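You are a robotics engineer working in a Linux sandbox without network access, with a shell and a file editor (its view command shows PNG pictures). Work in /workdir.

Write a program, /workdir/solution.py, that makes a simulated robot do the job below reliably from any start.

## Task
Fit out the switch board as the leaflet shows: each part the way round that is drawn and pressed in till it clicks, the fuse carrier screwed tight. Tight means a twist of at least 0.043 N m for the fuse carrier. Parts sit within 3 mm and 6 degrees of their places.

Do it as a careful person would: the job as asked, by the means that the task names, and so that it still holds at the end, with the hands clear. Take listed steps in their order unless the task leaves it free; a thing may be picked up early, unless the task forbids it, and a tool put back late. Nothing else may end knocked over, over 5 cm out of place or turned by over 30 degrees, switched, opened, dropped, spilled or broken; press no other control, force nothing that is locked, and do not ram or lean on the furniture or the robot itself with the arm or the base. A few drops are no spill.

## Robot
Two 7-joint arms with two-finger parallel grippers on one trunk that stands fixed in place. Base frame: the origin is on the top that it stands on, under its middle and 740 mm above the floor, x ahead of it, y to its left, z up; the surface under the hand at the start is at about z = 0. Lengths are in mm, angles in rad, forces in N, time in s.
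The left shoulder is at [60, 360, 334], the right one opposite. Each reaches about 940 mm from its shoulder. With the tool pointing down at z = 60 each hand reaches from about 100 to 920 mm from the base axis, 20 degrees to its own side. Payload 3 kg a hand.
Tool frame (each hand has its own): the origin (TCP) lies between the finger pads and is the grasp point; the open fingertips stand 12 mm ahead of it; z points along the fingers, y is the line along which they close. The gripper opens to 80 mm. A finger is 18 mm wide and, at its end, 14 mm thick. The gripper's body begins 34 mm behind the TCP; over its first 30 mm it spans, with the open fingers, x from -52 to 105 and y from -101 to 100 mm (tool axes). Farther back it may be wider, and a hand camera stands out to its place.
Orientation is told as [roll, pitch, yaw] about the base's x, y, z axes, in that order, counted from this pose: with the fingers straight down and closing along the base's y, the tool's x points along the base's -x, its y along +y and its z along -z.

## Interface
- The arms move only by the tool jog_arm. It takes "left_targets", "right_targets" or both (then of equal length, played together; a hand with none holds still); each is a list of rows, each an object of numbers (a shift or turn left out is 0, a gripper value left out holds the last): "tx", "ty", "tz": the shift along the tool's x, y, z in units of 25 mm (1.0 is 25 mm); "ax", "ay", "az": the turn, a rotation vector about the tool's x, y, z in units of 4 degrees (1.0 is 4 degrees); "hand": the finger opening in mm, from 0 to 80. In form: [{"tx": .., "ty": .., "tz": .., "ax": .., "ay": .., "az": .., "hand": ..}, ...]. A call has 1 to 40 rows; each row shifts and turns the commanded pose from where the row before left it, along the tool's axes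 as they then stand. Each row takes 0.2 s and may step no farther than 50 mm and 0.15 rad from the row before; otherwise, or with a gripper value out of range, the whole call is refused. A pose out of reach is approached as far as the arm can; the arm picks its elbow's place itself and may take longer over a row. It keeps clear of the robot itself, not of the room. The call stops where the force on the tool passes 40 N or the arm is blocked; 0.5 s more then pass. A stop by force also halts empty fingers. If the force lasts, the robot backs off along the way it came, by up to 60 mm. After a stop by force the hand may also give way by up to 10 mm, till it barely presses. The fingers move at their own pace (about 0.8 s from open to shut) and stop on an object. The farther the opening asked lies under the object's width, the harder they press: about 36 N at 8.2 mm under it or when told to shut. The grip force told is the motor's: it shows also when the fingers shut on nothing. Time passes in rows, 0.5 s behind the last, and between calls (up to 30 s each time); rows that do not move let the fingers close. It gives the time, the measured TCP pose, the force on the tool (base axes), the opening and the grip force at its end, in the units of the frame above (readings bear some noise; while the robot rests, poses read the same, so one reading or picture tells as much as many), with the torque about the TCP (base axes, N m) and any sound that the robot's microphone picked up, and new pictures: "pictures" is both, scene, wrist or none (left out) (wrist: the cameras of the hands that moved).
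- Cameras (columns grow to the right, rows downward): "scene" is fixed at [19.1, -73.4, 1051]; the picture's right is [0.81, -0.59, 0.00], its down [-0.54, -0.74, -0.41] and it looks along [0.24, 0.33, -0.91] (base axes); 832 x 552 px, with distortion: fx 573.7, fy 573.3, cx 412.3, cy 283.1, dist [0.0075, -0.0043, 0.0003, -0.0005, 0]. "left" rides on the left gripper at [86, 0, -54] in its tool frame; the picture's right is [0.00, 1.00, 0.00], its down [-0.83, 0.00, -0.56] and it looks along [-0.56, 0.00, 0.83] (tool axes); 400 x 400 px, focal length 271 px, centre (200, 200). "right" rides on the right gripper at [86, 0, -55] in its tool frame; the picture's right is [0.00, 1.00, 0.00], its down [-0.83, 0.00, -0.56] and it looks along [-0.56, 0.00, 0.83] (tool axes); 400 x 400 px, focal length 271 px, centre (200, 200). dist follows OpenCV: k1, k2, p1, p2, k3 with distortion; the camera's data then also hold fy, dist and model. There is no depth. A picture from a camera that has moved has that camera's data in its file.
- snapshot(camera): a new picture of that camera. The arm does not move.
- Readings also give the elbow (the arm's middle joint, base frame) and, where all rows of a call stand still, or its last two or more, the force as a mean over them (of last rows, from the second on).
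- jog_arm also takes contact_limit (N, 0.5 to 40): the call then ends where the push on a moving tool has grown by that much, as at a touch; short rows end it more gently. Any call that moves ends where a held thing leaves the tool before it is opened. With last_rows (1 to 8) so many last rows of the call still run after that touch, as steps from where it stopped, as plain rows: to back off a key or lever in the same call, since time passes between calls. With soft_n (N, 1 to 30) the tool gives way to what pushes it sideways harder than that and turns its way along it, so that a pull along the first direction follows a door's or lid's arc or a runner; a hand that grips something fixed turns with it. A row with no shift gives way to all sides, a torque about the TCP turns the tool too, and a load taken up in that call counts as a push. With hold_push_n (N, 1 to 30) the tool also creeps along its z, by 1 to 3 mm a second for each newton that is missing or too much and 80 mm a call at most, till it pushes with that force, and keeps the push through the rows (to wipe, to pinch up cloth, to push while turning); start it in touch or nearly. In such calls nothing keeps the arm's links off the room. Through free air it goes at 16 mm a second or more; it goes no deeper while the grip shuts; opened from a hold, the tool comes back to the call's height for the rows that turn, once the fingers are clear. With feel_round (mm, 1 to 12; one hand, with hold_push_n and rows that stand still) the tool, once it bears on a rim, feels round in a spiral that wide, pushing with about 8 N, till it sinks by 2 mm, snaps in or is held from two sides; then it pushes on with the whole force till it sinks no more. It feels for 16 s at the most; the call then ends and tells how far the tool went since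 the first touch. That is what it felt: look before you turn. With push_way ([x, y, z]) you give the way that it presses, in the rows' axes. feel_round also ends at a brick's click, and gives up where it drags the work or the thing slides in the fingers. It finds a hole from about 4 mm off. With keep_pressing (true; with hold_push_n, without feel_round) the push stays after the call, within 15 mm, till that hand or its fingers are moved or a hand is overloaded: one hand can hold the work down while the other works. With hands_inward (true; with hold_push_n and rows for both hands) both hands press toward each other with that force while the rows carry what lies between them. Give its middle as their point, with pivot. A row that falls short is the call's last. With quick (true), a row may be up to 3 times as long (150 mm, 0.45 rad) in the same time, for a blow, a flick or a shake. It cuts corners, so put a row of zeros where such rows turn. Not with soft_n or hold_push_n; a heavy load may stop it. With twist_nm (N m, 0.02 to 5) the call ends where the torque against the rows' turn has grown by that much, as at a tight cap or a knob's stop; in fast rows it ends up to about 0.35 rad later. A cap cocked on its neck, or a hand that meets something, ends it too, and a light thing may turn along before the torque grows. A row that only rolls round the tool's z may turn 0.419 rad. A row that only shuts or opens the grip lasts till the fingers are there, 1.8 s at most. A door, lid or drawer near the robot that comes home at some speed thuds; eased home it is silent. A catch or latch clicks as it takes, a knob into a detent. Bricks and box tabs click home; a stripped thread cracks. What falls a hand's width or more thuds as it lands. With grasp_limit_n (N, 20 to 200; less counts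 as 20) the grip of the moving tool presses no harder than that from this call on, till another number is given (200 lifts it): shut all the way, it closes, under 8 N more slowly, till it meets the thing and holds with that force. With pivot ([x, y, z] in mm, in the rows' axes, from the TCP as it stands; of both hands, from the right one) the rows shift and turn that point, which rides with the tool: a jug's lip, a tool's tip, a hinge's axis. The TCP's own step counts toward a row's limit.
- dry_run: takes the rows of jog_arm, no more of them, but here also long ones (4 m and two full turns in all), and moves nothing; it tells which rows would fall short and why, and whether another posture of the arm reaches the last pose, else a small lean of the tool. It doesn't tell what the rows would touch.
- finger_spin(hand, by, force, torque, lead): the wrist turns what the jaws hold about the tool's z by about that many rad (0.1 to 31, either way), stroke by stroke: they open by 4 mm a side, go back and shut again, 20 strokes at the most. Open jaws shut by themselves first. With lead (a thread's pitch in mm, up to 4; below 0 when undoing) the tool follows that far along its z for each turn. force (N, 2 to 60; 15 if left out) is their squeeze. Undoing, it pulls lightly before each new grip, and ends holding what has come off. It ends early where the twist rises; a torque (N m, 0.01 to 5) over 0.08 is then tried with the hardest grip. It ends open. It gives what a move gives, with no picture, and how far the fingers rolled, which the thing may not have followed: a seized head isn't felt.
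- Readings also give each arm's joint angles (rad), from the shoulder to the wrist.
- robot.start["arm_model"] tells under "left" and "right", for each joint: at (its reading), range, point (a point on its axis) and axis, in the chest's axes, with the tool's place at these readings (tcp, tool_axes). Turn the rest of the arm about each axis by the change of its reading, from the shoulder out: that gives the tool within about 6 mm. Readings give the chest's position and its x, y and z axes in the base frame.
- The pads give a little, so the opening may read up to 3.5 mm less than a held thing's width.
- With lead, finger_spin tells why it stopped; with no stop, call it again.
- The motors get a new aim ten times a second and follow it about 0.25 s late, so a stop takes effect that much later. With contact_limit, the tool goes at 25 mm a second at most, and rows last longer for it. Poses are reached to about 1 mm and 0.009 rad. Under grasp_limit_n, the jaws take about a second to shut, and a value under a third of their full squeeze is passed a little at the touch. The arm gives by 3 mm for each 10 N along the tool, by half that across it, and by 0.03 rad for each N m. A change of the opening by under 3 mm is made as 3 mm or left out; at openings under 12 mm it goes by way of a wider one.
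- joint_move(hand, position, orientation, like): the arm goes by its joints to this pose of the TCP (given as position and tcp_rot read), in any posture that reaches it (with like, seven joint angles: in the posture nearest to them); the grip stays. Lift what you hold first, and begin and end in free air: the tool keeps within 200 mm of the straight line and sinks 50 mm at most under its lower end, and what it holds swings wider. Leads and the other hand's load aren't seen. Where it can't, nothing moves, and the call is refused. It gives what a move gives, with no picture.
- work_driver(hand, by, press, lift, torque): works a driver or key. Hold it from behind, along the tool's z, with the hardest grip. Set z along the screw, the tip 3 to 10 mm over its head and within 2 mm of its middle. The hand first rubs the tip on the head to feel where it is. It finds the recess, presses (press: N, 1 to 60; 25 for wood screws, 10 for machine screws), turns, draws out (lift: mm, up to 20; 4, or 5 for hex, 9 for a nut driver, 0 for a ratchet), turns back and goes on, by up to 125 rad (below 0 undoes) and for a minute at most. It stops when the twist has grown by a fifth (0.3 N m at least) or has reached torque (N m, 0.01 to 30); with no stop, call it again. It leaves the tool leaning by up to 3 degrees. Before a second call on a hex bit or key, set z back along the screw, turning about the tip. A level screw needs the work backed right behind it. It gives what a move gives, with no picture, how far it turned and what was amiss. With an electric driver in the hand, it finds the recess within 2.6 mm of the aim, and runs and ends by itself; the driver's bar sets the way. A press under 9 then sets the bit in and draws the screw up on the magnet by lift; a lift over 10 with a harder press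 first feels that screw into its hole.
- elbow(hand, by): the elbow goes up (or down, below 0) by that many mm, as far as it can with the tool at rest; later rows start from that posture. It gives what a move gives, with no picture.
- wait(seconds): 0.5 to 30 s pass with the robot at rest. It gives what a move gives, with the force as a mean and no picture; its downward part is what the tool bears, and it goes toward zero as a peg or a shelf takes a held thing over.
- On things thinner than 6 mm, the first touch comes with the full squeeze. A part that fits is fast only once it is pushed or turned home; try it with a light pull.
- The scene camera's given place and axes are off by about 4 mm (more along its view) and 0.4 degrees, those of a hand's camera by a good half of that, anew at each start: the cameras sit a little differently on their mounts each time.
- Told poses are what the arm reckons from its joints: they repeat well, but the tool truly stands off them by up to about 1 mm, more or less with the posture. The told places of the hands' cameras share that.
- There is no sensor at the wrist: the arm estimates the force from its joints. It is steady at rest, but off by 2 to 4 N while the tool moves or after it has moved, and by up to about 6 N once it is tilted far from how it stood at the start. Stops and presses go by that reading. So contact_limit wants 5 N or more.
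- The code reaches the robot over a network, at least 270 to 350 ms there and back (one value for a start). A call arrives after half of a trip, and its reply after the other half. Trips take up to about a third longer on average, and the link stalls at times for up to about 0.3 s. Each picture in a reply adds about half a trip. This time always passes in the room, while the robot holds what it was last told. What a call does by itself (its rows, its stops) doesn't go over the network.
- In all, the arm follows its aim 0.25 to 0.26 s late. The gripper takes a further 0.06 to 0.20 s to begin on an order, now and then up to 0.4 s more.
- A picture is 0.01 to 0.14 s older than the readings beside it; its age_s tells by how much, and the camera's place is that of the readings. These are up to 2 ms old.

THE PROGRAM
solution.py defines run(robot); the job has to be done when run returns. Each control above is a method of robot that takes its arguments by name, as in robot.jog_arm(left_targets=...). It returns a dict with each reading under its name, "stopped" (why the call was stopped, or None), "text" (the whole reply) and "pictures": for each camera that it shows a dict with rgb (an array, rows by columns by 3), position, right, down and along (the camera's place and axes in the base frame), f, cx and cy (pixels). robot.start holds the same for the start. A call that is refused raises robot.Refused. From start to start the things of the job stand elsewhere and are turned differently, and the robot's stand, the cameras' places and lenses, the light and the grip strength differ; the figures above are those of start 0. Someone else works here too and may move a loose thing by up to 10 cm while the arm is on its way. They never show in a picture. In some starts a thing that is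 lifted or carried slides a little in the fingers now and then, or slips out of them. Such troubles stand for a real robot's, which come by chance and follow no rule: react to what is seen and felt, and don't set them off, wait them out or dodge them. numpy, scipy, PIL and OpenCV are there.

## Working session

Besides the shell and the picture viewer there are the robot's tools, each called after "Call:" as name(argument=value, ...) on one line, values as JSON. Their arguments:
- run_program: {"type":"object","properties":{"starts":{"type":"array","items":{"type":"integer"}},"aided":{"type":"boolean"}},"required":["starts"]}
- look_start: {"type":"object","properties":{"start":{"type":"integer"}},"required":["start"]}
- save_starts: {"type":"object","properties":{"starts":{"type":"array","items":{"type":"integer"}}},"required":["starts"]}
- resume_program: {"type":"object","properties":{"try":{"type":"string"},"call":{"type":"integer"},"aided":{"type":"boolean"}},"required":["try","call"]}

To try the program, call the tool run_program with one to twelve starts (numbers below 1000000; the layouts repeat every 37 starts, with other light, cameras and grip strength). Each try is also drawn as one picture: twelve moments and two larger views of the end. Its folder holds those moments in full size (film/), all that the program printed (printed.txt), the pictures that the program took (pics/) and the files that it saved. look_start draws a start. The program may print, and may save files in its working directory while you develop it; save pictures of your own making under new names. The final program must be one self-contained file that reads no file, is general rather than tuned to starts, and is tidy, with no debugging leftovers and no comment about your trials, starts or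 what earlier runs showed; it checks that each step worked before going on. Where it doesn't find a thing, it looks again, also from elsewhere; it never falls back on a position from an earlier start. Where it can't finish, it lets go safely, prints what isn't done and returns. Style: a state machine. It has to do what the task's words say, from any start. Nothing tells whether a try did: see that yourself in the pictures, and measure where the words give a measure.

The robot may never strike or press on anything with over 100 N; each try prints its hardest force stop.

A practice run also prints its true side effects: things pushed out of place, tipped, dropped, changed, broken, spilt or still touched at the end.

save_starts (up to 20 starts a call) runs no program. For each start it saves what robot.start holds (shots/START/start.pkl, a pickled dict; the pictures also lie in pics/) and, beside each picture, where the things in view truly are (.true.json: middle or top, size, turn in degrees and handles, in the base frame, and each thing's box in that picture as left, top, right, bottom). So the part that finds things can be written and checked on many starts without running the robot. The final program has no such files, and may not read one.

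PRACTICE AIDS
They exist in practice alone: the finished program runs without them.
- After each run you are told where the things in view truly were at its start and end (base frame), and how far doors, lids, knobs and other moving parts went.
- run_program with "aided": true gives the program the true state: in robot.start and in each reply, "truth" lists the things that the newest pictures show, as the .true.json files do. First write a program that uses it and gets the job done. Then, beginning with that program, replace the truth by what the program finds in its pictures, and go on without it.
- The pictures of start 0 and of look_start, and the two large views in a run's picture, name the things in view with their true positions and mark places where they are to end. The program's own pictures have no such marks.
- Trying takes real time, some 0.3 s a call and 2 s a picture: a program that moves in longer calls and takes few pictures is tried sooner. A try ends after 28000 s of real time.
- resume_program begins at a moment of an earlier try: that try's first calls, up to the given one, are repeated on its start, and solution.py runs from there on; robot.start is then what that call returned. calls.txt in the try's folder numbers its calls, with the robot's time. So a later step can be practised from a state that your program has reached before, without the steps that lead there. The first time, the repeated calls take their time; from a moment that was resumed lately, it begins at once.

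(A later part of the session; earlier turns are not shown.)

```bash
cd /workdir && cat src/50_job.py
```

```text
# ----------------------------------------------------------------------------
# The job
# ----------------------------------------------------------------------------

State = enum.Enum("State", "RISE SURVEY CHOOSE FETCH HAND_OVER SET_DOWN INSERT PRESS SCREW VERIFY "
                           "RECOVER LOOK_AROUND FINISH END")

TOURS = {"right": [(360, -230, 0), (360, 0, 0), (240, -10, 180), (330, -200, 180)],
         "left": [(360, 210, 0), (360, 440, 0), (360, 670, 0), (330, 700, 180), (370, 480, 180), (350, 240, 180),
                  (240, 130, 180)]}
PUSH = 29.0
IN_SEAT = (1, 1, 2, 0.01, 0.01, 0.01)
PATIENCE, CHORES = 14, 14


class Job:
    """The state machine. Each state is a method that gives the next state."""

    def __init__(self, robot):
        readings = dict(robot.start)
        chest = frame(*readings["chest axes"], readings["chest position"])
        arms = {name: Kinematics(readings["arm_model"][name], chest) for name in TOURS}
        self.room = Room([arm.shoulder for arm in arms.values()], readings["pictures"]["scene"]["position"])
        self.hands = [Hand(name, arm, robot, readings, self.room) for name, arm in arms.items()]
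        for hand, partner in zip(self.hands, self.hands[::-1]):
            hand.partner = partner
        self.planner = Planner(self.room, self.hands)
        self.way = self.seat = self.purpose = self.worker = self.setback = self.rest = self.place = None
        self.setbacks = self.chores = self.surveys = 0
        self.put_in = self.caught = self.looked = False
        self.pushes, self.turned = 0, 0.0

    def work(self):
        state = State.RISE
        while state is not State.END:
            try:
                state = getattr(self, state.name.lower())()
            except Exception as error:
                print(f"{state.name}: {error}")
                self.setbacks += 1
                self.setback = error if isinstance(error, Setback) else Setback(error)
                state = State.END if state is State.FINISH else State.RECOVER

    @property
    def step(self):
        return self.room.steps[0]

    @property
    def holder(self):
        return next((hand for hand in self.hands if hand.load is not None), None)

    @property
    def held(self):
        """The parts that are neither loose nor fitted."""
        return [hand.load for hand in self.hands if hand.load is not None] + self.room.steps[:1] * self.put_in

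    def go(self, hand, posture, pose):
        """Takes a hand to a pose, with the other arm out of its way."""
        self.worker = hand
        hand.partner.park()
        hand.travel(posture, pose)

    # Finding things

    def rise(self):
        for hand in self.hands:
            hand.slide(raised(hand.pose, 100), 40)
        return State.SURVEY

    def survey(self):
        views = []
        for hand in self.hands:
            own = []
            for x, y, heading in TOURS[hand.name]:
                poses = np.array([shift(x + dx, y, 245 + dz) @ turn(Z, (heading + 50 * self.surveys + yaw) * DEG) @ DOWN
                                  for dx, dz in ((0, 0), (-40, 0), (40, 0), (0, 50)) for yaw in (0, -25, 25)])
                costs, postures = hand.reach(poses[:, None], hand.balls(), wanted=20)
                best = (costs + np.arange(len(poses)) / 4).argmin()
                own += self.look_from(costs[best], hand, postures[best], poses[best])
            if hand.bench is None:
                calibrate(hand, own)
            views += own
        self.room.find_big_parts(views, self.held)
        if not self.surveys:
            self.room.chart_furniture(views)
        if self.setbacks > 6:
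            self.room.things = [thing for thing in self.room.things if thing.sure or thing.kind in BIG_PARTS]
        others = self.room.find_small_parts(views, self.held)
        if not self.surveys:
            self.room.clutter = others
        self.surveys += 1
        return State.CHOOSE

    def look_around(self):
        views, place = [], self.place * (1, 1, 0)
        for yaw in (0, 120, 240):
            side = turn(Z, (yaw + 50 * self.setbacks) * DEG)[:3, 0]
            views += self.look_from(*self.planner.viewpoint(place, side))
        if views:
            self.room.find_big_parts(views, self.held, place)
            self.room.find_small_parts(views, self.held, place)
        self.looked = True
        return State.CHOOSE

    def look_from(self, cost, hand, posture, pose):
        """The picture from a pose, in a list that is empty if there is no way there."""
        try:
            if np.isfinite(cost):
                self.go(hand, posture, pose)
                return [hand.behind_load(hand.look())]
        except Setback as setback:
            if setback.place is not None:
                raise
        return []

    # Deciding

    def choose(self):
        room = self.room
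        if not room.steps:
            return State.FINISH
        if room.base not in room.things + self.held:
            raise Missing("the back box is not in sight")
        if self.holder:
            return self.purpose
        if self.put_in:
            return State.VERIFY
        parts = [thing for thing in room.things if thing.kind == self.step.kind]
        lost = room.fallen & set(room.missing([])) if self.setbacks < 4 else ()
        if lost or not parts:
            raise Missing(f"no {min(lost, default=self.step.kind)} is in sight")
        early = room.done < 2 and self.chores < CHORES - 5
        self.way = self.planner.rescue() or early and self.planner.preparation() or self.planner.next_way(parts)
        if not self.way or self.chores > CHORES:
            raise Setback(f"neither hand can bring the {self.step.kind} to its seat", parts[0].middle)
        return State.FETCH

    # Handling

    def fetch(self):
        _, thing, hand, grip, width, posture, purpose, _, _ = self.way
        kind, planned = thing.kind, thing.pose @ inv(grip)
        self.go(hand, posture, approach(planned)[0])
        hand.set_fingers(min(width + SPARE, OPEN))
        hand.snags.append(posture)
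        for distance in (HOVER / 3, 0.0):
            view = self.room.past_screens(hand.look(), thing)
            hidden = thing.kind in SMALL_PARTS and view.shows(apply(thing.pose, thing.shape.bulk)).mean() < 0.3
            if not (hidden or thing.follow([view], 0.42 if distance else 0.3) or self.looked and not distance):
                raise Setback(f"the {kind} is not where it was", thing.middle)
            facing = thing.pose[2, 2] > 0.9 and thing.pose[:3, 2] @ unit(view.eye - thing.middle) > 0.6
            if facing and not hidden and not thing.askew:
                self.room.read_face(thing, view)
            goal = thing.pose @ inv(grip)
            if thing.kind != kind or gap(goal, planned) > 6 or norm(twist(goal, planned)[3:]) > 0.15:
                hand.snags.pop()
                hand.slide(approach(planned)[0])
                return State.CHOOSE
            hand.ease(goal @ shift(z=-distance), f"the {kind}")
        hand.close_on(thing, width, width / 2 if purpose is State.SET_DOWN else 4.0)
        hand.snags.pop()
        self.room.things.remove(thing)
        self.rest = rests_for(thing)[0] if self.way.goal is None else self.way.goal
        self.purpose, self.looked = purpose, False
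        thing.askew = kind in SMALL_PARTS and (thing.askew or abs(self.rest[2, 2] - thing.pose[2, 2]) > 0.2)
        hand.slide(approach(goal)[0])
        hand.check_load()
        return State.CHOOSE

    def hand_over(self):
        giver, taker, thing = self.holder, self.holder.partner, self.holder.load
        taking, width = taking_grip(thing.kind, giver.grip)
        cost, giving, posture, pose = self.planner.meeting(giver, giver.grip, taking)
        if not np.isfinite(cost):
            self.purpose = State.SET_DOWN
            raise Setback("the hands have no room to meet")
        self.go(giver, giving, pose @ inv(giver.grip))
        giver.measure_grip(giver.look())
        thing.pose = giver.pose @ giver.grip
        self.worker = taker
        taker.set_fingers(min(width + 18, OPEN))
        taker.travel(posture, approach(thing.pose @ inv(taking))[0])
        for distance in (HOVER / 3, 0.0):
            giver.check_load()
            thing.pose, _ = fit(thing.shape, thing.pose, [taker.look()], (2, 1, 2, 0.01, 0.06, 0.01), giver.pose,
                                backdrop=None)
            taker.ease(thing.pose @ inv(taking) @ shift(z=-distance), f"the {thing.kind}")
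        taker.close_on(thing, width)
        giver.let_go(22)
        giver.withdraw(HOVER)
        taker.check_load()
        taker.measure_grip(taker.look())
        self.rest = np.eye(4)
        fits = abs(taker.grip[1, 1]) > 0.9 or thing.kind == "fuse carrier"
        self.purpose = State.INSERT if fits and thing.kind == self.step.kind else State.SET_DOWN
        return State.CHOOSE

    def set_down(self):
        hand, thing = self.holder, self.holder.load
        poses, later = self.planner.destinations(thing, self.rest, self.way.spare)
        costs, postures = self.planner.grasp_costs(hand, thing, poses, [hand.grip] * len(poses), hand.opening)
        if not np.isfinite(costs + later).any():
            self.way = self.way._replace(spare=())
            raise Setback(f"there is no room to set the {thing.kind} down")
        best = (costs + later).argmin()
        self.go(hand, postures[best], approach(poses[best] @ inv(hand.grip))[0])
        goal = poses[best] @ inv(hand.grip)
        if thing.kind in SMALL_PARTS and hand.measure_grip(hand.look()):
            goal = raised(goal, -apply(goal @ hand.grip, thing.shape.corners)[:, 2].min())
        hand.feel_to(goal @ shift(z=-3), 4.0)
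        hand.check_load()
        doubt = 18 if thing.askew else 6
        if gap(hand.pose, goal) > doubt + 3:
            raise Setback(f"something lies where the {thing.kind} was to go", poses[best][:3, 3])
        hand.lower(doubt)
        hand.let_go()
        thing.pose = rested(thing.shape, poses[best], thing.middle)
        hand.withdraw(HOVER)
        self.chores += 1
        if thing.askew:
            self.room.fallen.add(thing.kind)
            self.place = thing.middle
            return State.LOOK_AROUND
        self.room.things.append(thing)
        return State.CHOOSE

    # Fitting

    def aim(self, height):
        """The tool's pose that holds the part this high over its seat."""
        return self.room.base.pose @ self.seat @ shift(z=height) @ inv(self.worker.grip)

    def height(self):
        return twist(self.aim(0) @ self.worker.grip, self.worker.pose @ self.worker.grip)[2]

    def insert(self):
        hand, step, base = self.holder, self.step, self.room.base
        cost, posture, self.seat = self.planner.seating(hand, step, hand.grip)
        if not np.isfinite(cost):
            return State.SET_DOWN
        self.worker = hand
        planned = self.aim(HOVER)
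        self.go(hand, posture, planned)
        hand.snags.append(posture)
        for height in (step.depth + 15, step.depth + 2):
            view = hand.look()
            if not hand.measure_grip(view) or step.kind in MODULES and not hand.load.sure:
                self.purpose = State.SET_DOWN
                raise Setback(f"the {step.kind} sits badly in the fingers")
            hidden = step.kind == "grid plate" and (self.looked or gap(view.tool, planned) > 20)
            if not (hidden or base.follow([hand.behind_load(view)], 0.33 if self.looked else 0.42)):
                raise Setback("the board is not where it was", base.middle)
            if hand.load.kind != step.kind or norm(twist(self.aim(HOVER), planned)[3:]) > 0.5:
                self.purpose = State.INSERT if hand.load.kind == step.kind else State.SET_DOWN
                hand.snags.pop()
                hand.slide(planned)
                return State.CHOOSE
            hand.ease(self.aim(height), "the seat")
        hand.snags.pop()
        hand.settle(self.aim(height))
        hand.sounds = ""
        self.enter(hand, step)
        if step.kind != "fuse carrier":
            hand.press(PUSH)
        part = hand.let_go(8)
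        self.put_in, self.pushes, self.turned = True, 0, 0.0
        if step.kind == "fuse carrier":
            return State.SCREW
        if step.kind == "grid plate":
            base.kind, base.shape, self.seat = "board", board([step]), step.seats[0]
            base.pose = rested(base.shape, turn(Z, np.arctan2(part.pose[1, 0], part.pose[0, 0])), part.middle)
        hand.withdraw(HOVER)
        self.caught = hand.snapped
        return State.VERIFY

    def enter(self, hand, step):
        """Lowers the part into its seat, feeling round for the opening if it stands on the rim."""
        entered = 5.0 if step.kind == "fuse carrier" else step.depth - 4.5
        hand.slide(self.aim(0), 3.0, contact_limit=TOUCH + 1)
        if self.height() > entered:
            hand.press(10, steps=int((self.height() - entered) / 3) + 3)
        if self.height() > entered:
            hand.jog([{}] * 3, hold_push_n=10.0, feel_round=3.5)
        hand.check_load()
        if self.height() > entered:
            hand.withdraw(HOVER - self.height())
            self.purpose = State.SET_DOWN if self.setbacks % 3 == 2 else State.INSERT
            puzzling = self.setbacks % 3 == 1 or not self.room.done
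            raise Setback(f"the {step.kind} did not enter its seat", self.room.base.middle if puzzling else None)

    def press(self):
        """Pushes a part home with the fingertips."""
        hand, kind = self.worker, self.step.kind
        top = SHAPES[kind].bulk[:, 2].max() if kind in SMALL_PARTS else 0.0
        aside = -12.0 if "switch" in kind else 0.0
        goal = hand.upright(apply(self.room.base.pose @ self.seat, (0, aside, top + FINGERTIP)))
        hand.set_fingers(14 if kind == "fan regulator" else 0)
        hand.ease(raised(goal, self.step.depth + 4), f"the {kind}")
        hand.sounds = ""
        hand.slide(raised(goal, -3), 3.0, contact_limit=TOUCH)
        hand.press(PUSH + 3)
        self.pushes += 1
        flush = hand.pose[2, 3] < goal[2, 3] + 1 and self.room.base.pose[2, 3] < 2.5
        hand.withdraw(HOVER)
        self.caught = hand.snapped or flush and self.pushes > 2
        return State.VERIFY

    def screw(self):
        """Turns the carrier down its thread till it meets the twist twice running."""
        hand = self.worker
        hand.set_fingers(CAP + 9)
        hand.ease(hand.upright(apply(self.room.base.pose @ self.seat, (0, 0, 18))), "the fuse carrier")
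        rises = 0
        for _ in range(5):
            angle, risen = hand.spin(7.0)
            self.turned, rises = self.turned + angle, rises + 1 if risen else 0
            if rises == 2 or not angle + risen:
                break
        self.caught = rises == 2 and self.turned > np.pi
        if rises and not self.caught:
            hand.spin(-self.turned - 1)
            self.turned = 0.0
        hand.set_fingers(CAP + 12)
        hand.withdraw(HOVER)
        return State.VERIFY

    def hover(self):
        """Brings an empty hand over the seat, unless one is there."""
        above = raised(self.room.base.pose @ self.seat, HOVER)
        if gap(self.worker.pose @ shift(z=FINGERTIP), above) > 30:
            options = [(hand, grip, *self.planner.seating(hand, self.step, grip))
                       for hand in self.hands for grip in front_grips(self.step.kind)[0]]
            hand, grip, cost, posture, seat = min(options, key=lambda option: option[2])
            if not np.isfinite(cost):
                raise Setback(f"neither hand reaches the {self.step.kind} in its seat")
            self.go(hand, posture, raised(self.room.base.pose @ seat, HOVER) @ inv(grip))
        return self.worker

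    def verify(self):
        """A part is fitted once it has clicked or is tight, and a picture shows it in its seat."""
        room, kind, hand = self.room, self.step.kind, self.hover()
        view = hand.look()
        if not room.base.follow([view], 0.45):
            if kind == "grid plate" and not self.caught:
                self.take_back()
            raise Setback("the board is not where it was", room.base.middle)
        seat = room.base.pose @ self.seat
        guesses = [raised(seat, height) for height in (0, 4, 8)]
        _, support = best_fit(SHAPES[kind], guesses, [view], IN_SEAT, seat, backdrop=None)
        if not self.caught:
            if support < 0.4 or self.pushes > 2:
                self.take_back()
                raise Setback(f"the {kind} is not in its seat", seat[:3, 3])
            self.setbacks += 1
            return State.FINISH if self.setbacks > PATIENCE else State.SCREW if kind == "fuse carrier" else State.PRESS
        if support < 0.2:
            raise Setback(f"the {kind} does not show in its seat", seat[:3, 3])
        if kind == "grid plate":
            room.base.pose = arrow_way(seat, [view]) @ shift(z=-DECK)
        room.done += 1
        room.base.shape = board(STEPS[:room.done])
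        self.put_in = self.caught = False
        self.setbacks = self.chores = 0
        return State.CHOOSE

    # Trouble

    def take_back(self):
        """Counts the part that was put in as loose again, to be looked for and lifted off."""
        base = self.room.base
        self.put_in = False
        if self.step.kind == "grid plate":
            base.kind, base.shape = "back box", SHAPES["back box"]
            base.pose = rested(base.shape, base.pose, base.middle)
        self.room.fallen.add(self.step.kind)

    def recover(self):
        if self.setbacks > PATIENCE:
            return State.FINISH
        hand = self.worker
        if hand is not None:
            _, free, lowest = hand.headroom(hand.joints[None])
            if free[0] < 10 or lowest[0] < 45:
                hand.withdraw(50)
        if isinstance(self.setback, Missing) or self.setbacks % 5 == 0 and not self.holder:
            return State.SURVEY
        self.place = self.setback.place
        return State.CHOOSE if self.place is None else State.LOOK_AROUND

    def finish(self):
        for step in self.room.steps:
            print(f"Not done: the {step.kind} is not fitted.")
        if self.holder:
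            hand = self.holder
            try:
                self.set_down()
            except Setback:
                hand.lower(hand.pose[2, 3])
                hand.set_fingers(min(hand.opening + 10, OPEN))
                hand.load = None
                hand.withdraw(HOVER)
        for hand in self.hands:
            hand.park()
        return State.END


def run(robot):
    Job(robot).work()
```

```bash
cd /workdir && cat src/30_arm.py && cat dev/ed.py && cat dev/mk.py
```

```text
# ----------------------------------------------------------------------------
# Kinematics and clearances
# ----------------------------------------------------------------------------

DOWN = frame(-X, Y, -Z)
FOLDED = 2.81
CAMERA = frame(Y, (-0.8274, 0, -0.5616), (-0.5616, 0, 0.8274), (86, 0, -54.5))


def spun(axis, angles):
    """Rotation matrices about one axis, for an array of angles."""
    cross = np.cross(np.eye(3), axis)
    angles = np.asarray(angles)[..., None, None]
    return np.eye(3) + np.sin(angles) * cross + (1 - np.cos(angles)) * (cross @ cross)


def times(matrices, vectors):
    return (matrices @ np.asarray(vectors)[..., None])[..., 0]


def angle_about(axis, start, end):
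    return np.arctan2(np.cross(start, end) @ axis, (start * end).sum(-1) - (start @ axis) * (end @ axis))


def two_turns(outer, inner, start, end):
    """Both pairs of angles about two square axes that take start to end (nan if none)."""
    start, end = np.broadcast_arrays(unit(start), unit(end))
    a, b = (end @ outer)[..., None], (start @ inner)[..., None]
    rest = 1 - a ** 2 - b ** 2
    side = np.sqrt(np.where(rest > -1e-3, np.maximum(rest, 0), np.nan)) * np.cross(outer, inner)
    between = np.stack([a * outer + b * inner + side, a * outer + b * inner - side])
    return angle_about(outer, between, end), angle_about(inner, start, between)


def hand_balls(opening):
    """Balls (x, y, z, radius) that fill the hand, in its tool frame."""
    balls = [(x, y, -43, 9) for x in (-9, 9) for y in np.linspace(-92, 92, 15)]
    balls += [(0, y, -75, 24 if abs(y) > 50 else 32) for y in np.linspace(-80, 80, 7)]
    balls += [(-39, y, z, 15) for y in (-7, 7) for z in (-53, -68)]
    balls += [(*centre, 9) for centre in apply(CAMERA, block(12, 12, -23, -11))]
    balls += [(60, 0, -88, 14), (0, 0, -130, 58), (0, 0, -190, 55)]
    for s in (-1, 1):
        balls += [(x, s * (opening / 2 + y), z, 5) for x in (-4.5, 4.5) for y in (5, 9.5) for z in (7, -2)]
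        balls += [(0, s * (opening / 2 + 13), -14, 10), (0, s * (opening / 2 + 16), -27, 11)]
    return np.array(balls, float)


ROUGH_HAND = np.array([(0, y, -60, 50) for y in (-65, 0, 65)] + [(75, 0, -62, 38), (0, 0, -150, 65), (0, 0, 0, 35)])


def load_balls(shape, pose):
    """Balls that roughly fill a held thing."""
    radius = min((shape.high - shape.low).min() / 2, 10.0)
    spans = [np.linspace(a + radius, b - radius, int((b - a) / 24) + 2) for a, b in zip(shape.low, shape.high)]
    centres = apply(pose, np.unique(list(itertools.product(*spans)), axis=0))
    return np.c_[centres, np.full(len(centres), radius)]


class Kinematics:
    """One seven-joint arm, built from the model that the robot tells."""

    SWINGS = np.r_[0, np.outer([0.04, 0.1, *np.arange(0.2, 3.1, 0.13)], [1, -1]).ravel()]

    def __init__(self, model, chest):
        self.at = np.array(model["at"])
        self.low, self.high = np.array(model["range"]).T
        self.high[3] = min(self.high[3], FOLDED)
        self.axes = unit(np.array(model["axis"]) @ chest[:3, :3].T)
        self.points = apply(chest, model["point"])
        self.tool = chest @ frame(*model["tool_axes"], model["tcp"])
        self.shoulder = self.points[0]
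        shoulder, _, upper, elbow, wrist = self.points[:5]
        forearm = self.axes[4] * np.sign(self.axes[4] @ (elbow - wrist))
        balls = [(0, shoulder + s * 65 * self.axes[1], 66) for s in (-1, 1)]
        balls += [(1, shoulder + k * (upper - shoulder), 62) for k in (0.3, 0.55, 0.8)]
        balls += [(2, elbow + s * 50 * self.axes[3], 62) for s in (-1, 1)]
        balls += [(4, wrist + k * forearm, 58) for k in (360, 290, 220, 0)]
        balls += [(4, wrist + k * forearm + 70 * self.axes[5], 52) for k in (160, 80, 0)]
        self.ball_link, self.ball_centre, self.ball_radius = (np.array(column) for column in zip(*balls))

    def links(self, joints):
        """How each link has moved from the model's posture, for rows of joint angles."""
        moves = np.tile(np.eye(4), (len(joints), 7, 1, 1))
        for j in range(7):
            moves[:, j, :3, :3] = spun(self.axes[j], joints[:, j] - self.at[j])
            moves[:, j, :3, 3] = self.points[j] - moves[:, j, :3, :3] @ self.points[j]
            if j:
                moves[:, j] = moves[:, j - 1] @ moves[:, j]
        return moves

    def tool_poses(self, joints):
        return self.links(joints)[:, 6] @ self.tool

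    def balls(self, joints):
        moves = self.links(joints)[:, self.ball_link]
        return times(moves[..., :3, :3], self.ball_centre) + moves[..., :3, 3]

    def postures(self, poses):
        """Postures that reach each pose, sampled along the last joint; nan where there is none."""
        axes, shoulder, elbow, wrist = self.axes, self.shoulder, self.points[3], self.points[4]
        whole = poses @ inv(self.tool)
        outward = poses[:, :3, 3] - shoulder
        level = whole[:, :3, :3].transpose(0, 2, 1) @ np.cross(Z, outward)[..., None]
        d7 = self.SWINGS - angle_about(axes[6], axes[5], level[..., 0])[:, None]
        back = spun(axes[6], -d7)
        rotation = whole[:, None, :3, :3] @ back
        carried = times(back, wrist - self.points[6]) + self.points[6]
        stretch = times(whole[:, None, :3, :3], carried) + whole[:, None, :3, 3] - shoulder
        a, b = wrist - elbow, shoulder - elbow
        cosine = (a @ a + b @ b - (stretch ** 2).sum(-1)) / (2 * norm(a) * norm(b))
        folded = angle_about(axes[3], a, b)
        d4 = folded - np.arccos(np.where(abs(cosine) <= 1, cosine, np.nan))
        bend = spun(axes[3], d4)
        seen = times(bend.swapaxes(-1, -2), b) - a
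        d5, d6 = two_turns(axes[4], axes[5], times(rotation.swapaxes(-1, -2), -stretch), seen)
        upper = rotation @ (bend @ spun(axes[4], d5) @ spun(axes[5], d6)).swapaxes(-1, -2)
        d1, d2 = two_turns(axes[0], axes[1], axes[2], upper @ axes[2])
        left = (spun(axes[0], d1) @ spun(axes[1], d2)).swapaxes(-1, -2) @ upper
        across = unit(np.cross(axes[2], axes[3]))
        d3 = angle_about(axes[2], across, left @ across)
        joints = np.stack(np.broadcast_arrays(d1, d2, d3, d4, d5, d6, d7), -1) + self.at
        middle = (self.low + self.high) / 2
        joints = (joints - middle + np.pi) % (2 * np.pi) - np.pi + middle
        return np.moveaxis(joints, 2, 0).reshape(len(poses), -1, 7)

    def strain(self, joints):
        """How awkward postures are; inf at a joint's end."""
        spare = np.minimum(joints - self.low, self.high - joints)
        cost = 0.35 * abs(joints[..., 2]) + 0.25 * abs(joints[..., 4]) + 1.0 * (joints[..., 5] < 0.1)
        cost += 4 * np.maximum(0.22 - spare, 0).sum(-1) + 2 * np.maximum(0.8 - joints[..., 3], 0)
        cost += 0.5 * np.maximum(abs(joints[..., [0, 2]]) - 1.3, 0).sum(-1)
        return np.where(spare.min(-1) > 0.03, cost, np.inf)

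    def follow(self, joints, poses):
        """Where short straight moves to the poses leave the joints; nan if they fall short."""
        for _ in range(7):
            moves = self.links(joints)
            tool = moves[:, 6] @ self.tool
            error = np.c_[(poses - tool)[:, :3, 3] / 300,
                          Rotation.from_matrix(poses[:, :3, :3] @ tool[:, :3, :3].swapaxes(1, 2)).as_rotvec()]
            axes = times(moves[..., :3, :3], self.axes)
            points = times(moves[..., :3, :3], self.points) + moves[..., :3, 3]
            jacobian = np.concatenate([np.cross(axes, tool[:, None, :3, 3] - points) / 300, axes], 2)
            step = times(jacobian, np.linalg.solve(jacobian.swapaxes(1, 2) @ jacobian + 1e-4 * np.eye(6),
                                                   error[..., None])[..., 0])
            joints = joints + step / np.maximum(1, abs(step).max(1, keepdims=True) / 0.25)
        return np.where(norm(error)[:, None] < 0.004, joints, np.nan)


def sub(path, old, new, count=1):
    path='/workdir/src/'+[f for f in __import__('os').listdir('/workdir/src') if f.startswith(path)][0] if '/' not in path else path
    s=open(path).read(); assert old in s,(path,old); open(path,'w').write(s.replace(old,new,count))
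def cut(path, start, end, new):
    """replace from start (inclusive) to end (exclusive)"""
    path='/workdir/src/'+[f for f in __import__('os').listdir('/workdir/src') if f.startswith(path)][0]
    s=open(path).read(); i=s.index(start); j=s.index(end,i+1) if end else len(s); open(path,'w').write(s[:i]+new+s[j:])
"""mk.py [stop=STATE,n] [resume=run,call,STATE] [hook=file]"""
import sys,glob,pickle,base64
a=dict(x.split('=') for x in sys.argv[1:])
s=''.join(open(f).read() for f in sorted(glob.glob('/workdir/src/*.py')))+open('/workdir/dev/trace.py').read()
stop=a.get('stop'); s+='STOP = %r\n'%((stop.split(',')[0],int(stop.split(',')[1])) if stop else None,)
res=None
if 'resume' in a:
    run,n,st=a['resume'].split(','); saves=pickle.load(open(glob.glob(f'/workdir/runs/{run}*/log.pkl')[0],'rb'))[1]
    res=(int(n),st,base64.b64encode(saves[int(n),st]).decode())
s+='RESUME = %r\nHOOK = None\n'%(res,)
if 'hook' in a: s+=open(a['hook']).read()
open('/workdir/solution.py','w').write(s); compile(s,'solution.py','exec')
```

```bash
cd /workdir && cat src/35_motion.py
```

```text
def clearance(centres, radii, obstacles, floor=0.0):
    """The least free space round each set of balls."""
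    free = centres[..., 2] - radii - floor
    low, high = centres.reshape(-1, 3).min(0), centres.reshape(-1, 3).max(0)
    for obstacle in obstacles:
        if obstacle.distance((low + high) / 2) < norm(high - low) / 2 + radii.max() + 40:
            free = np.minimum(free, obstacle.distance(centres) - radii)
    return free.min(-1)


def ball_clearance(centres, radii, others, other_radii):
    squares = ((centres ** 2).sum(-1)[..., None] + (others ** 2).sum(-1)[..., None, :]
               - 2 * centres @ others.swapaxes(-1, -2))
    return (np.sqrt(np.maximum(squares, 0)) - radii[:, None] - other_radii).min((-1, -2))


def placed(poses, balls):
    return balls[:, :3] @ poses[..., :3, :3].swapaxes(-1, -2) + poses[..., None, :3, 3]


# ----------------------------------------------------------------------------
# Moving a hand
# ----------------------------------------------------------------------------

class Setback(Exception):
    """A step did not work; the state machine looks again, round a place if one is given, and plans anew."""

    def __init__(self, message, place=None):
        super().__init__(message)
        self.place = place


class Missing(Setback):
    """A part is nowhere to be seen; the whole bench is searched again."""


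TOUCH = 7.0
TWIST, LEAD = 0.06, 1.0
IN_FINGERS = (3, 0.4, 3, 0.01, 0.12, 0.01)


def rows_for(step, stride):
    """The rows of jog_arm that make a straight shift and an even turn."""
    count = min(int(max(norm(step[:3]) / stride, norm(step[3:]) / 0.1)) + 1, 40)
    shifts = Rotation.from_rotvec(-np.outer(np.arange(count), step[3:]) / count).apply(step[:3] / count)
    return [dict(zip(("tx", "ty", "tz", "ax", "ay", "az"), np.r_[s / 25, step[3:] / count / (4 * DEG)].tolist()))
            for s in shifts]


class Hand:
    """One arm with its gripper and camera."""

    OWN_BALLS = 5

    def __init__(self, name, arm, robot, readings, room):
        self.name, self.arm, self.robot, self.readings, self.room = name, arm, robot, readings, room
        self.side = np.sign(arm.shoulder[1])
        self.partner = None
        self.mount, self.bench = np.eye(4), None
        self.load, self.grip, self.width = None, None, 0.0
        self.sounds, self.snags, self.chance = "", [], np.random.default_rng(0)
        self.parked = self.home(55 * DEG, 330, 450, 0.4) if self.side > 0 else self.home(-12 * DEG, 310, 450)

    def home(self, bearing, radius, height, shoulder=None):
        """An easy posture with the fingers down, if asked with the first joint near a given angle."""
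        pose = shift(*self.arm.shoulder[:2], height) @ turn(Z, bearing) @ shift(radius) @ DOWN
        postures = self.arm.postures(pose[None])[0]
        costs = self.arm.strain(postures)
        return postures[np.nanargmin(costs if shoulder is None else costs + 2 * abs(postures[:, 0] - shoulder))]

    def reading(self, key):
        return np.array(self.readings[f"{self.name}_{key}"], float)

    @property
    def pose(self):
        pose = shift(*self.reading("position"))
        pose[:3, :3] = Rotation.from_euler("xyz", self.reading("tcp_rot")).as_matrix()
        return pose @ DOWN

    @property
    def joints(self):
        return self.reading("joint angles")

    @property
    def opening(self):
        return float(self.reading("gripper_width"))

    def balls(self):
        balls = hand_balls(self.opening)
        return balls if self.load is None else np.vstack([balls, load_balls(self.load.shape, self.grip)])

    def call(self, control, **arguments):
        reply = getattr(self.robot, control)(**arguments)
        self.readings.update(reply)
        self.sounds += str(reply.get("heard", ""))
        return reply

    # Planning

    def body_clearance(self, joints, balls, obstacles, partner_joints):
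        """Free space round the arm's links, and between this arm, its own shoulder and the other arm."""
        arm, other, own = self.arm, self.partner.arm, self.OWN_BALLS
        links = arm.balls(joints)
        hand = placed(arm.tool_poses(joints), balls)
        others = np.vstack([other.balls(partner_joints[None])[0],
                            placed(other.tool_poses(partner_joints[None])[0], ROUGH_HAND)])
        other_radii = np.r_[other.ball_radius, ROUGH_HAND[:, 3]]
        return np.min([clearance(links[:, own:], arm.ball_radius[own:], obstacles),
                       ball_clearance(hand, balls[:, 3], links[:, :own], arm.ball_radius[:own]) - 8,
                       ball_clearance(np.hstack([links, hand]), np.r_[arm.ball_radius, balls[:, 3]],
                                      others, other_radii) - 18], 0)

    def reach(self, paths, balls, ignore=(), wanted=8.0):
        """Cost and first posture for each short path of tool poses; inf where it can't be done."""
        paths, obstacles = np.asarray(paths), self.room.obstacles(ignore)
        costs, postures = np.full(len(paths), np.inf), np.zeros((len(paths), 7))
        if not len(paths):
            return costs, postures
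        free = clearance(placed(paths, balls), balls[:, 3], obstacles, floor=-wanted).min(1)
        free[(placed(paths, balls)[..., 2] - balls[:, 3]).min((1, 2)) < 0] = -1
        chosen = np.flatnonzero(free > 0)
        if not len(chosen):
            return costs, postures
        every = self.arm.postures(paths[chosen, 0])
        strain = self.arm.strain(every) + sum(3.0 * (abs(every - snag).max(-1) < 0.35) for snag in self.snags)
        family = (3 * np.arange(4)[:, None] + np.sign(np.round(self.arm.SWINGS / 0.7))).ravel()
        best = np.array([np.where(family == f, strain, np.inf).argmin(1) for f in np.unique(family)]).T
        row, column = np.nonzero(np.isfinite(np.take_along_axis(strain, best, 1)))
        path, first, cost = chosen[row], every[row, best[row, column]], strain[row, best[row, column]]
        joints = first
        for k in range(paths.shape[1]):
            if k and len(path):
                joints = self.arm.follow(joints, paths[path, k])
                cost = np.maximum(cost, self.arm.strain(joints))
            path, first, joints, cost = (a[np.isfinite(cost)] for a in (path, first, joints, cost))
            if len(path) and k in (0, paths.shape[1] - 1):
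                spare = self.body_clearance(joints, balls, obstacles, self.partner.parked)
                cost = cost + np.where(spare > 0, np.maximum(0, 1 - spare / 25) / 2, np.inf)
        cost = cost + 2 * np.maximum(0, 1 - free[path] / wanted) + 0.08 * abs(first - self.joints).max(1)
        for bump in self.room.bumps:
            near = inv(bump) @ paths[path, -1]
            cost += 2.0 * (norm(near[:, :3, 3]) < 15) * (abs(near[:, 1, 1]) > 0.9) * (near[:, 2, 2] > 0.93)
        for i in np.argsort(-cost):
            costs[path[i]], postures[path[i]] = cost[i], first[i]
        return costs, postures

    def headroom(self, joints):
        """For rows of joint angles: the tool's places, the free space round the arm and the hand's height."""
        poses, balls = self.arm.tool_poses(joints), self.balls()
        obstacles = self.room.obstacles() + [Obstacle(sheet.pose, sheet.half, 15) for sheet in self.room.leaflets]
        centres = placed(poses, balls)
        free = np.minimum(clearance(centres, balls[:, 3], obstacles),
                          self.body_clearance(joints, balls, obstacles, self.partner.joints))
        return poses[:, :3, 3], free, (centres[..., 2] - balls[:, 3]).min(1)

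    def leg_is_free(self, start, end):
        """Whether a straight move in joint space keeps clear, high and near the straight line."""
        share = np.linspace(0, 1, int(abs(end - start).max() / 0.06) + 3)[:, None]
        places, free, lowest = self.headroom(start + (end - start) * share)
        covered = share[:, 0] * abs(end - start).max()
        needed = np.minimum(min(free[0], 8.0) - 3 + 40 * covered, min(free[-1], 8.0) - 3 + 40 * covered[::-1])
        line = places[0] + (places[-1] - places[0]) * share
        return ((free >= np.minimum(needed, 24)).all() and lowest.min() > min(lowest[0], lowest[-1], 75) - 8
                and norm(places - line).max() < 150 and places[:, 2].min() > min(places[0, 2], places[-1, 2]) - 35)

    def waypoints(self, joints):
        """Postures above, behind and outside this one, by which a way may lead."""
        pose = self.arm.tool_poses(joints[None])[0]
        outward = pose[:3, 3] - self.arm.shoulder
        bearing = np.arctan2(outward[1], outward[0])
        level = shift(*(np.clip(norm(outward[:2]), 380, 480) * unit(outward[:2]) - outward[:2]))
        poses = np.array([raised(pose, 70), raised(pose @ shift(z=-90), 70), raised(level @ pose, 60),
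                          raised(level @ pose, 190)])
        every = self.arm.postures(poses)
        cost = self.arm.strain(every) + np.nan_to_num(norm(every - joints))
        points = [q[c.argmin()] for q, c in zip(every, cost) if np.isfinite(c.min())]
        wrist = np.clip(joints[6], self.arm.low[6] + 0.2, self.arm.high[6] - 0.2)
        homes = [np.r_[self.home(bearing, 400, height)[:6], wrist] for height in (220, 340)]
        return points + homes + [self.between(points[-1], homes[-1])] * bool(points)

    def between(self, start, end):
        """The posture midway between two, with the tool brought midway between their poses."""
        poses, middle = self.arm.tool_poses(np.array([start, end])), (start + end) / 2
        joints = self.arm.follow(middle[None], moved(poses[0], twist(*poses) / 2)[None])
        return joints[0] if np.isfinite(self.arm.strain(joints)[0]) else middle

    def in_the_open(self, joints):
        places, free, lowest = self.headroom(joints)
        pointing_down = self.arm.tool_poses(joints)[:, 2, 2] < -0.4
        return (free > 22) & (lowest > 72) & (abs(places[:, 0] - 300) < 240) & (places[:, 2] < 560) & pointing_down

    def explore(self, start, goal, stops):
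        """The postures of a way that is found by growing a tree from either end; none if the trees don't meet."""
        trees = [[[start]], [[goal]]]
        for attempt in range(900):
            own, other = trees[attempt % 2], trees[1 - attempt % 2]
            aim = self.chance.choice([*stops, *[other[-1][-1]] * 4]) + self.chance.normal(0, 0.4, 7)
            trail = min(own, key=lambda trail: norm(trail[-1] - aim))
            steps = unit(unit(aim - trail[-1]) + self.chance.normal(0, 0.25, (12, 7))) * 0.55
            joints = np.clip(trail[-1] + steps, self.arm.low + 0.07, self.arm.high - 0.07)
            joints = joints[self.in_the_open(joints)]
            if len(joints) and self.leg_is_free(trail[-1], joints[0]):
                own.append(trail + [joints[0]])
                link = min(other, key=lambda trail: norm(trail[-1] - joints[0]))
                if self.leg_is_free(joints[0], link[-1]):
                    return own[-1][1:] + link[1:]
        return []

    def shortest_way(self, nodes):
        """The postures that lead from the first node to the second, or None."""
        trails, done = [(0.0, [0])], set()
        while trails:
            trails.sort(key=lambda trail: -trail[0] - abs(nodes[trail[1][-1]] - nodes[1]).max())
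            length, trail = trails.pop()
            last = trail[-1]
            if last in done or (last and not self.leg_is_free(nodes[trail[-2]], nodes[last])):
                continue
            if last == 1:
                return [nodes[i] for i in trail[1:]]
            done.add(last)
            trails += [(length + 0.4 + abs(node - nodes[last]).max(), trail + [i])
                       for i, node in enumerate(nodes) if i not in done]
        return None

    def route(self, goal):
        start = self.joints
        if self.leg_is_free(start, goal):
            return [goal]
        stops = np.array([self.between(start, goal), self.home(0, 400, 380),
                          *self.waypoints(start), *self.waypoints(goal)])
        stops = list(stops[self.in_the_open(stops)])
        way = (self.shortest_way([start, goal, *stops])
               or self.shortest_way([start, goal, *self.explore(start, goal, stops)]))
        if not way:
            raise Setback(f"the {self.name} arm has no free way")
        return way

    # Moving

    def travel(self, goal, pose=None):
        """Goes through free air to a posture, whose tool pose may be given exactly."""
        self.snags.append(goal)
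        for joints in self.route(goal):
            self.swing(joints, pose if joints is goal else None)
        self.snags.pop()

    def swing(self, joints, pose=None, halvings=2):
        """One straight leg in joint space, in shorter pieces if the robot refuses it whole."""
        aim = self.arm.tool_poses(joints[None])[0] if pose is None else pose
        angles = Rotation.from_matrix((aim @ DOWN)[:3, :3]).as_euler("xyz")
        try:
            reply = self.call("joint_move", hand=self.name, position=aim[:3, 3].tolist(), orientation=angles.tolist(),
                              like=joints.tolist())
        except self.robot.Refused as refusal:
            if not halvings:
                self.relax()
                raise Setback(f"the {self.name} arm refused a move: {refusal}")
            self.swing((self.joints + joints) / 2, None, halvings - 1)
            return self.swing(joints, pose, halvings - 1)
        self.check_load()
        if reply["stopped"]:
            raise Setback(f"the {self.name} arm was stopped: {reply['stopped']}", self.pose[:3, 3])

    def relax(self):
        """Brings the joints away from their ends."""
        joints = np.clip(self.joints, self.arm.low + 0.08, self.arm.high - 0.08)
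        if abs(joints - self.joints).max() > 0.05:
            self.slide(self.arm.tool_poses(joints[None])[0], contact_limit=TOUCH)

    def park(self):
        if abs(self.parked - self.joints).max() > 0.2:
            self.travel(self.parked)

    def jog(self, rows, **options):
        return self.call("jog_arm", **{f"{self.name}_targets": rows}, **options)

    def slide(self, goal, stride=15.0, **options):
        """A short straight move; tells whether it got there."""
        self.jog(rows_for(twist(self.pose, goal), stride), **options)
        return gap(self.pose, goal) < 3.5

    def feel_to(self, goal, stride):
        """Moves till the hand is there or has been stopped twice by a touch; tells whether it got there."""
        return any(self.slide(goal, stride, contact_limit=TOUCH) for _ in range(2))

    def ease(self, goal, toward):
        """A short straight move that must touch nothing."""
        arrived = self.feel_to(goal, 5.0)
        self.check_load()
        if not arrived:
            self.room.bumps.append(goal)
            raise Setback(f"the {self.name} hand touched something on its way to {toward}", goal[:3, 3])

    def settle(self, goal):
        """Takes up what a move has left over."""
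        for _ in range(2):
            if gap(self.pose, goal) > 0.7:
                self.slide(goal)

    def lower(self, most):
        """Sinks till the load stands on something."""
        self.slide(raised(self.pose, -most), max(1.5, most / 30), contact_limit=5)

    def upright(self, point):
        """The pose at a point with the fingers straight down, turned as they are now."""
        closing = unit(self.pose[:3, 1] * (1, 1, 0))
        return frame(np.cross(closing, -Z), closing, -Z, point)

    def withdraw(self, distance):
        self.slide(self.pose @ shift(z=-distance))

    def press(self, limit, steps=16):
        """Pushes along the fingers, step by step, till something snaps in or the limit is reached, and eases off."""
        aim, force = self.pose, np.zeros(3)
        for _ in range(steps):
            if self.snapped or -force[2] > limit or norm(force) > 34:
                break
            step = np.r_[np.clip(0.1 * force[:2], -0.6, 0.6), 3.0 if -force[2] < 15 else 1.5, 0, 0, 0]
            stopped = self.jog(rows_for(step, 5.0))["stopped"]
            aim, force = self.pose if stopped else moved(aim, step), self.reading("force") @ self.pose[:3, :3]
        self.jog(rows_for(twist(aim, self.pose), 5.0))

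    def spin(self, angle):
        """Screws what lies between the fingers; tells how far it went and whether the twist rose to its measure."""
        reply = self.call("finger_spin", hand=self.name, by=angle, force=15.0, torque=TWIST,
                          lead=float(np.sign(angle)) * LEAD)
        return abs(reply["fingers rolled"]), "twist" in str(reply["stopped"])

    @property
    def snapped(self):
        return "snap" in self.sounds or "click" in self.sounds

    def set_fingers(self, opening, **options):
        if abs(opening - self.opening) > 1:
            self.jog([{"hand": float(opening)}], **options)

    # Holding

    def close_on(self, thing, width, slack=4.0):
        """Shuts the fingers and takes the thing as the load if they stop at its width."""
        if self.jog([{"hand": 0.0}])["stopped"] or not -slack < self.opening - width < 2.5:
            found = self.opening
            self.room.bumps.append(self.pose)
            self.set_fingers(min(max(found, width) + 10, OPEN))
            raise Setback(f"the fingers met {found:.0f} mm where the {thing.kind} has {width:.0f}", thing.middle)
        self.load, self.grip, self.width = thing, inv(self.pose) @ thing.pose, self.opening
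        span = apply(self.grip, thing.shape.corners)[:, 1]
        self.grip[1, 3] -= (span.min() + span.max()) / 2 * (thing.kind not in ("back box", "board"))

    def check_load(self):
        if self.load is not None and self.opening < self.width - 8:
            thing, self.load = self.load, None
            self.room.fallen.add(thing.kind)
            raise Setback(f"the {thing.kind} slipped out of the fingers", self.pose[:3, 3])

    def let_go(self, spare=10.0):
        self.set_fingers(min(self.opening + spare, OPEN))
        thing, self.load = self.load, None
        thing.pose = self.pose @ self.grip
        return thing

    # Looking

    def look(self):
        return View(self, self.robot.snapshot(camera=self.name)["pictures"][self.name]).behind_fingers()

    def measure_grip(self, view):
        """Finds how the load has shifted in the fingers and, if its face is in sight, which way round it is."""
        load = self.load

        def fitted(x, z, tilt):
            guess = view.tool @ shift(x, 0, z) @ turn(Y, tilt * DEG) @ self.grip
            return fit(load.shape, guess, [view], IN_FINGERS, view.tool, backdrop=None)

        pose, support = fitted(0, 0, 0)
        if support < 0.55:
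            slips = itertools.product((0, -4, 4), (0, -5, 5, 10), (0, -8, 8, -17, 17))
            pose, support = max((fitted(*slip) for slip in slips),
                                key=lambda result: result[1] - 0.3 * norm(twist(result[0], pose)[3:]))
        if support < 0.35:
            return False
        load.pose = pose
        if self.grip[2, 2] < -0.7:
            self.room.read_face(load, view)
        self.grip = inv(view.tool) @ load.pose
        return True

    def behind_load(self, view):
        if self.load is None:
            return view
        return view.behind(*[apply(view.tool @ self.grip, points) for points, _ in self.load.shape.solids])
```

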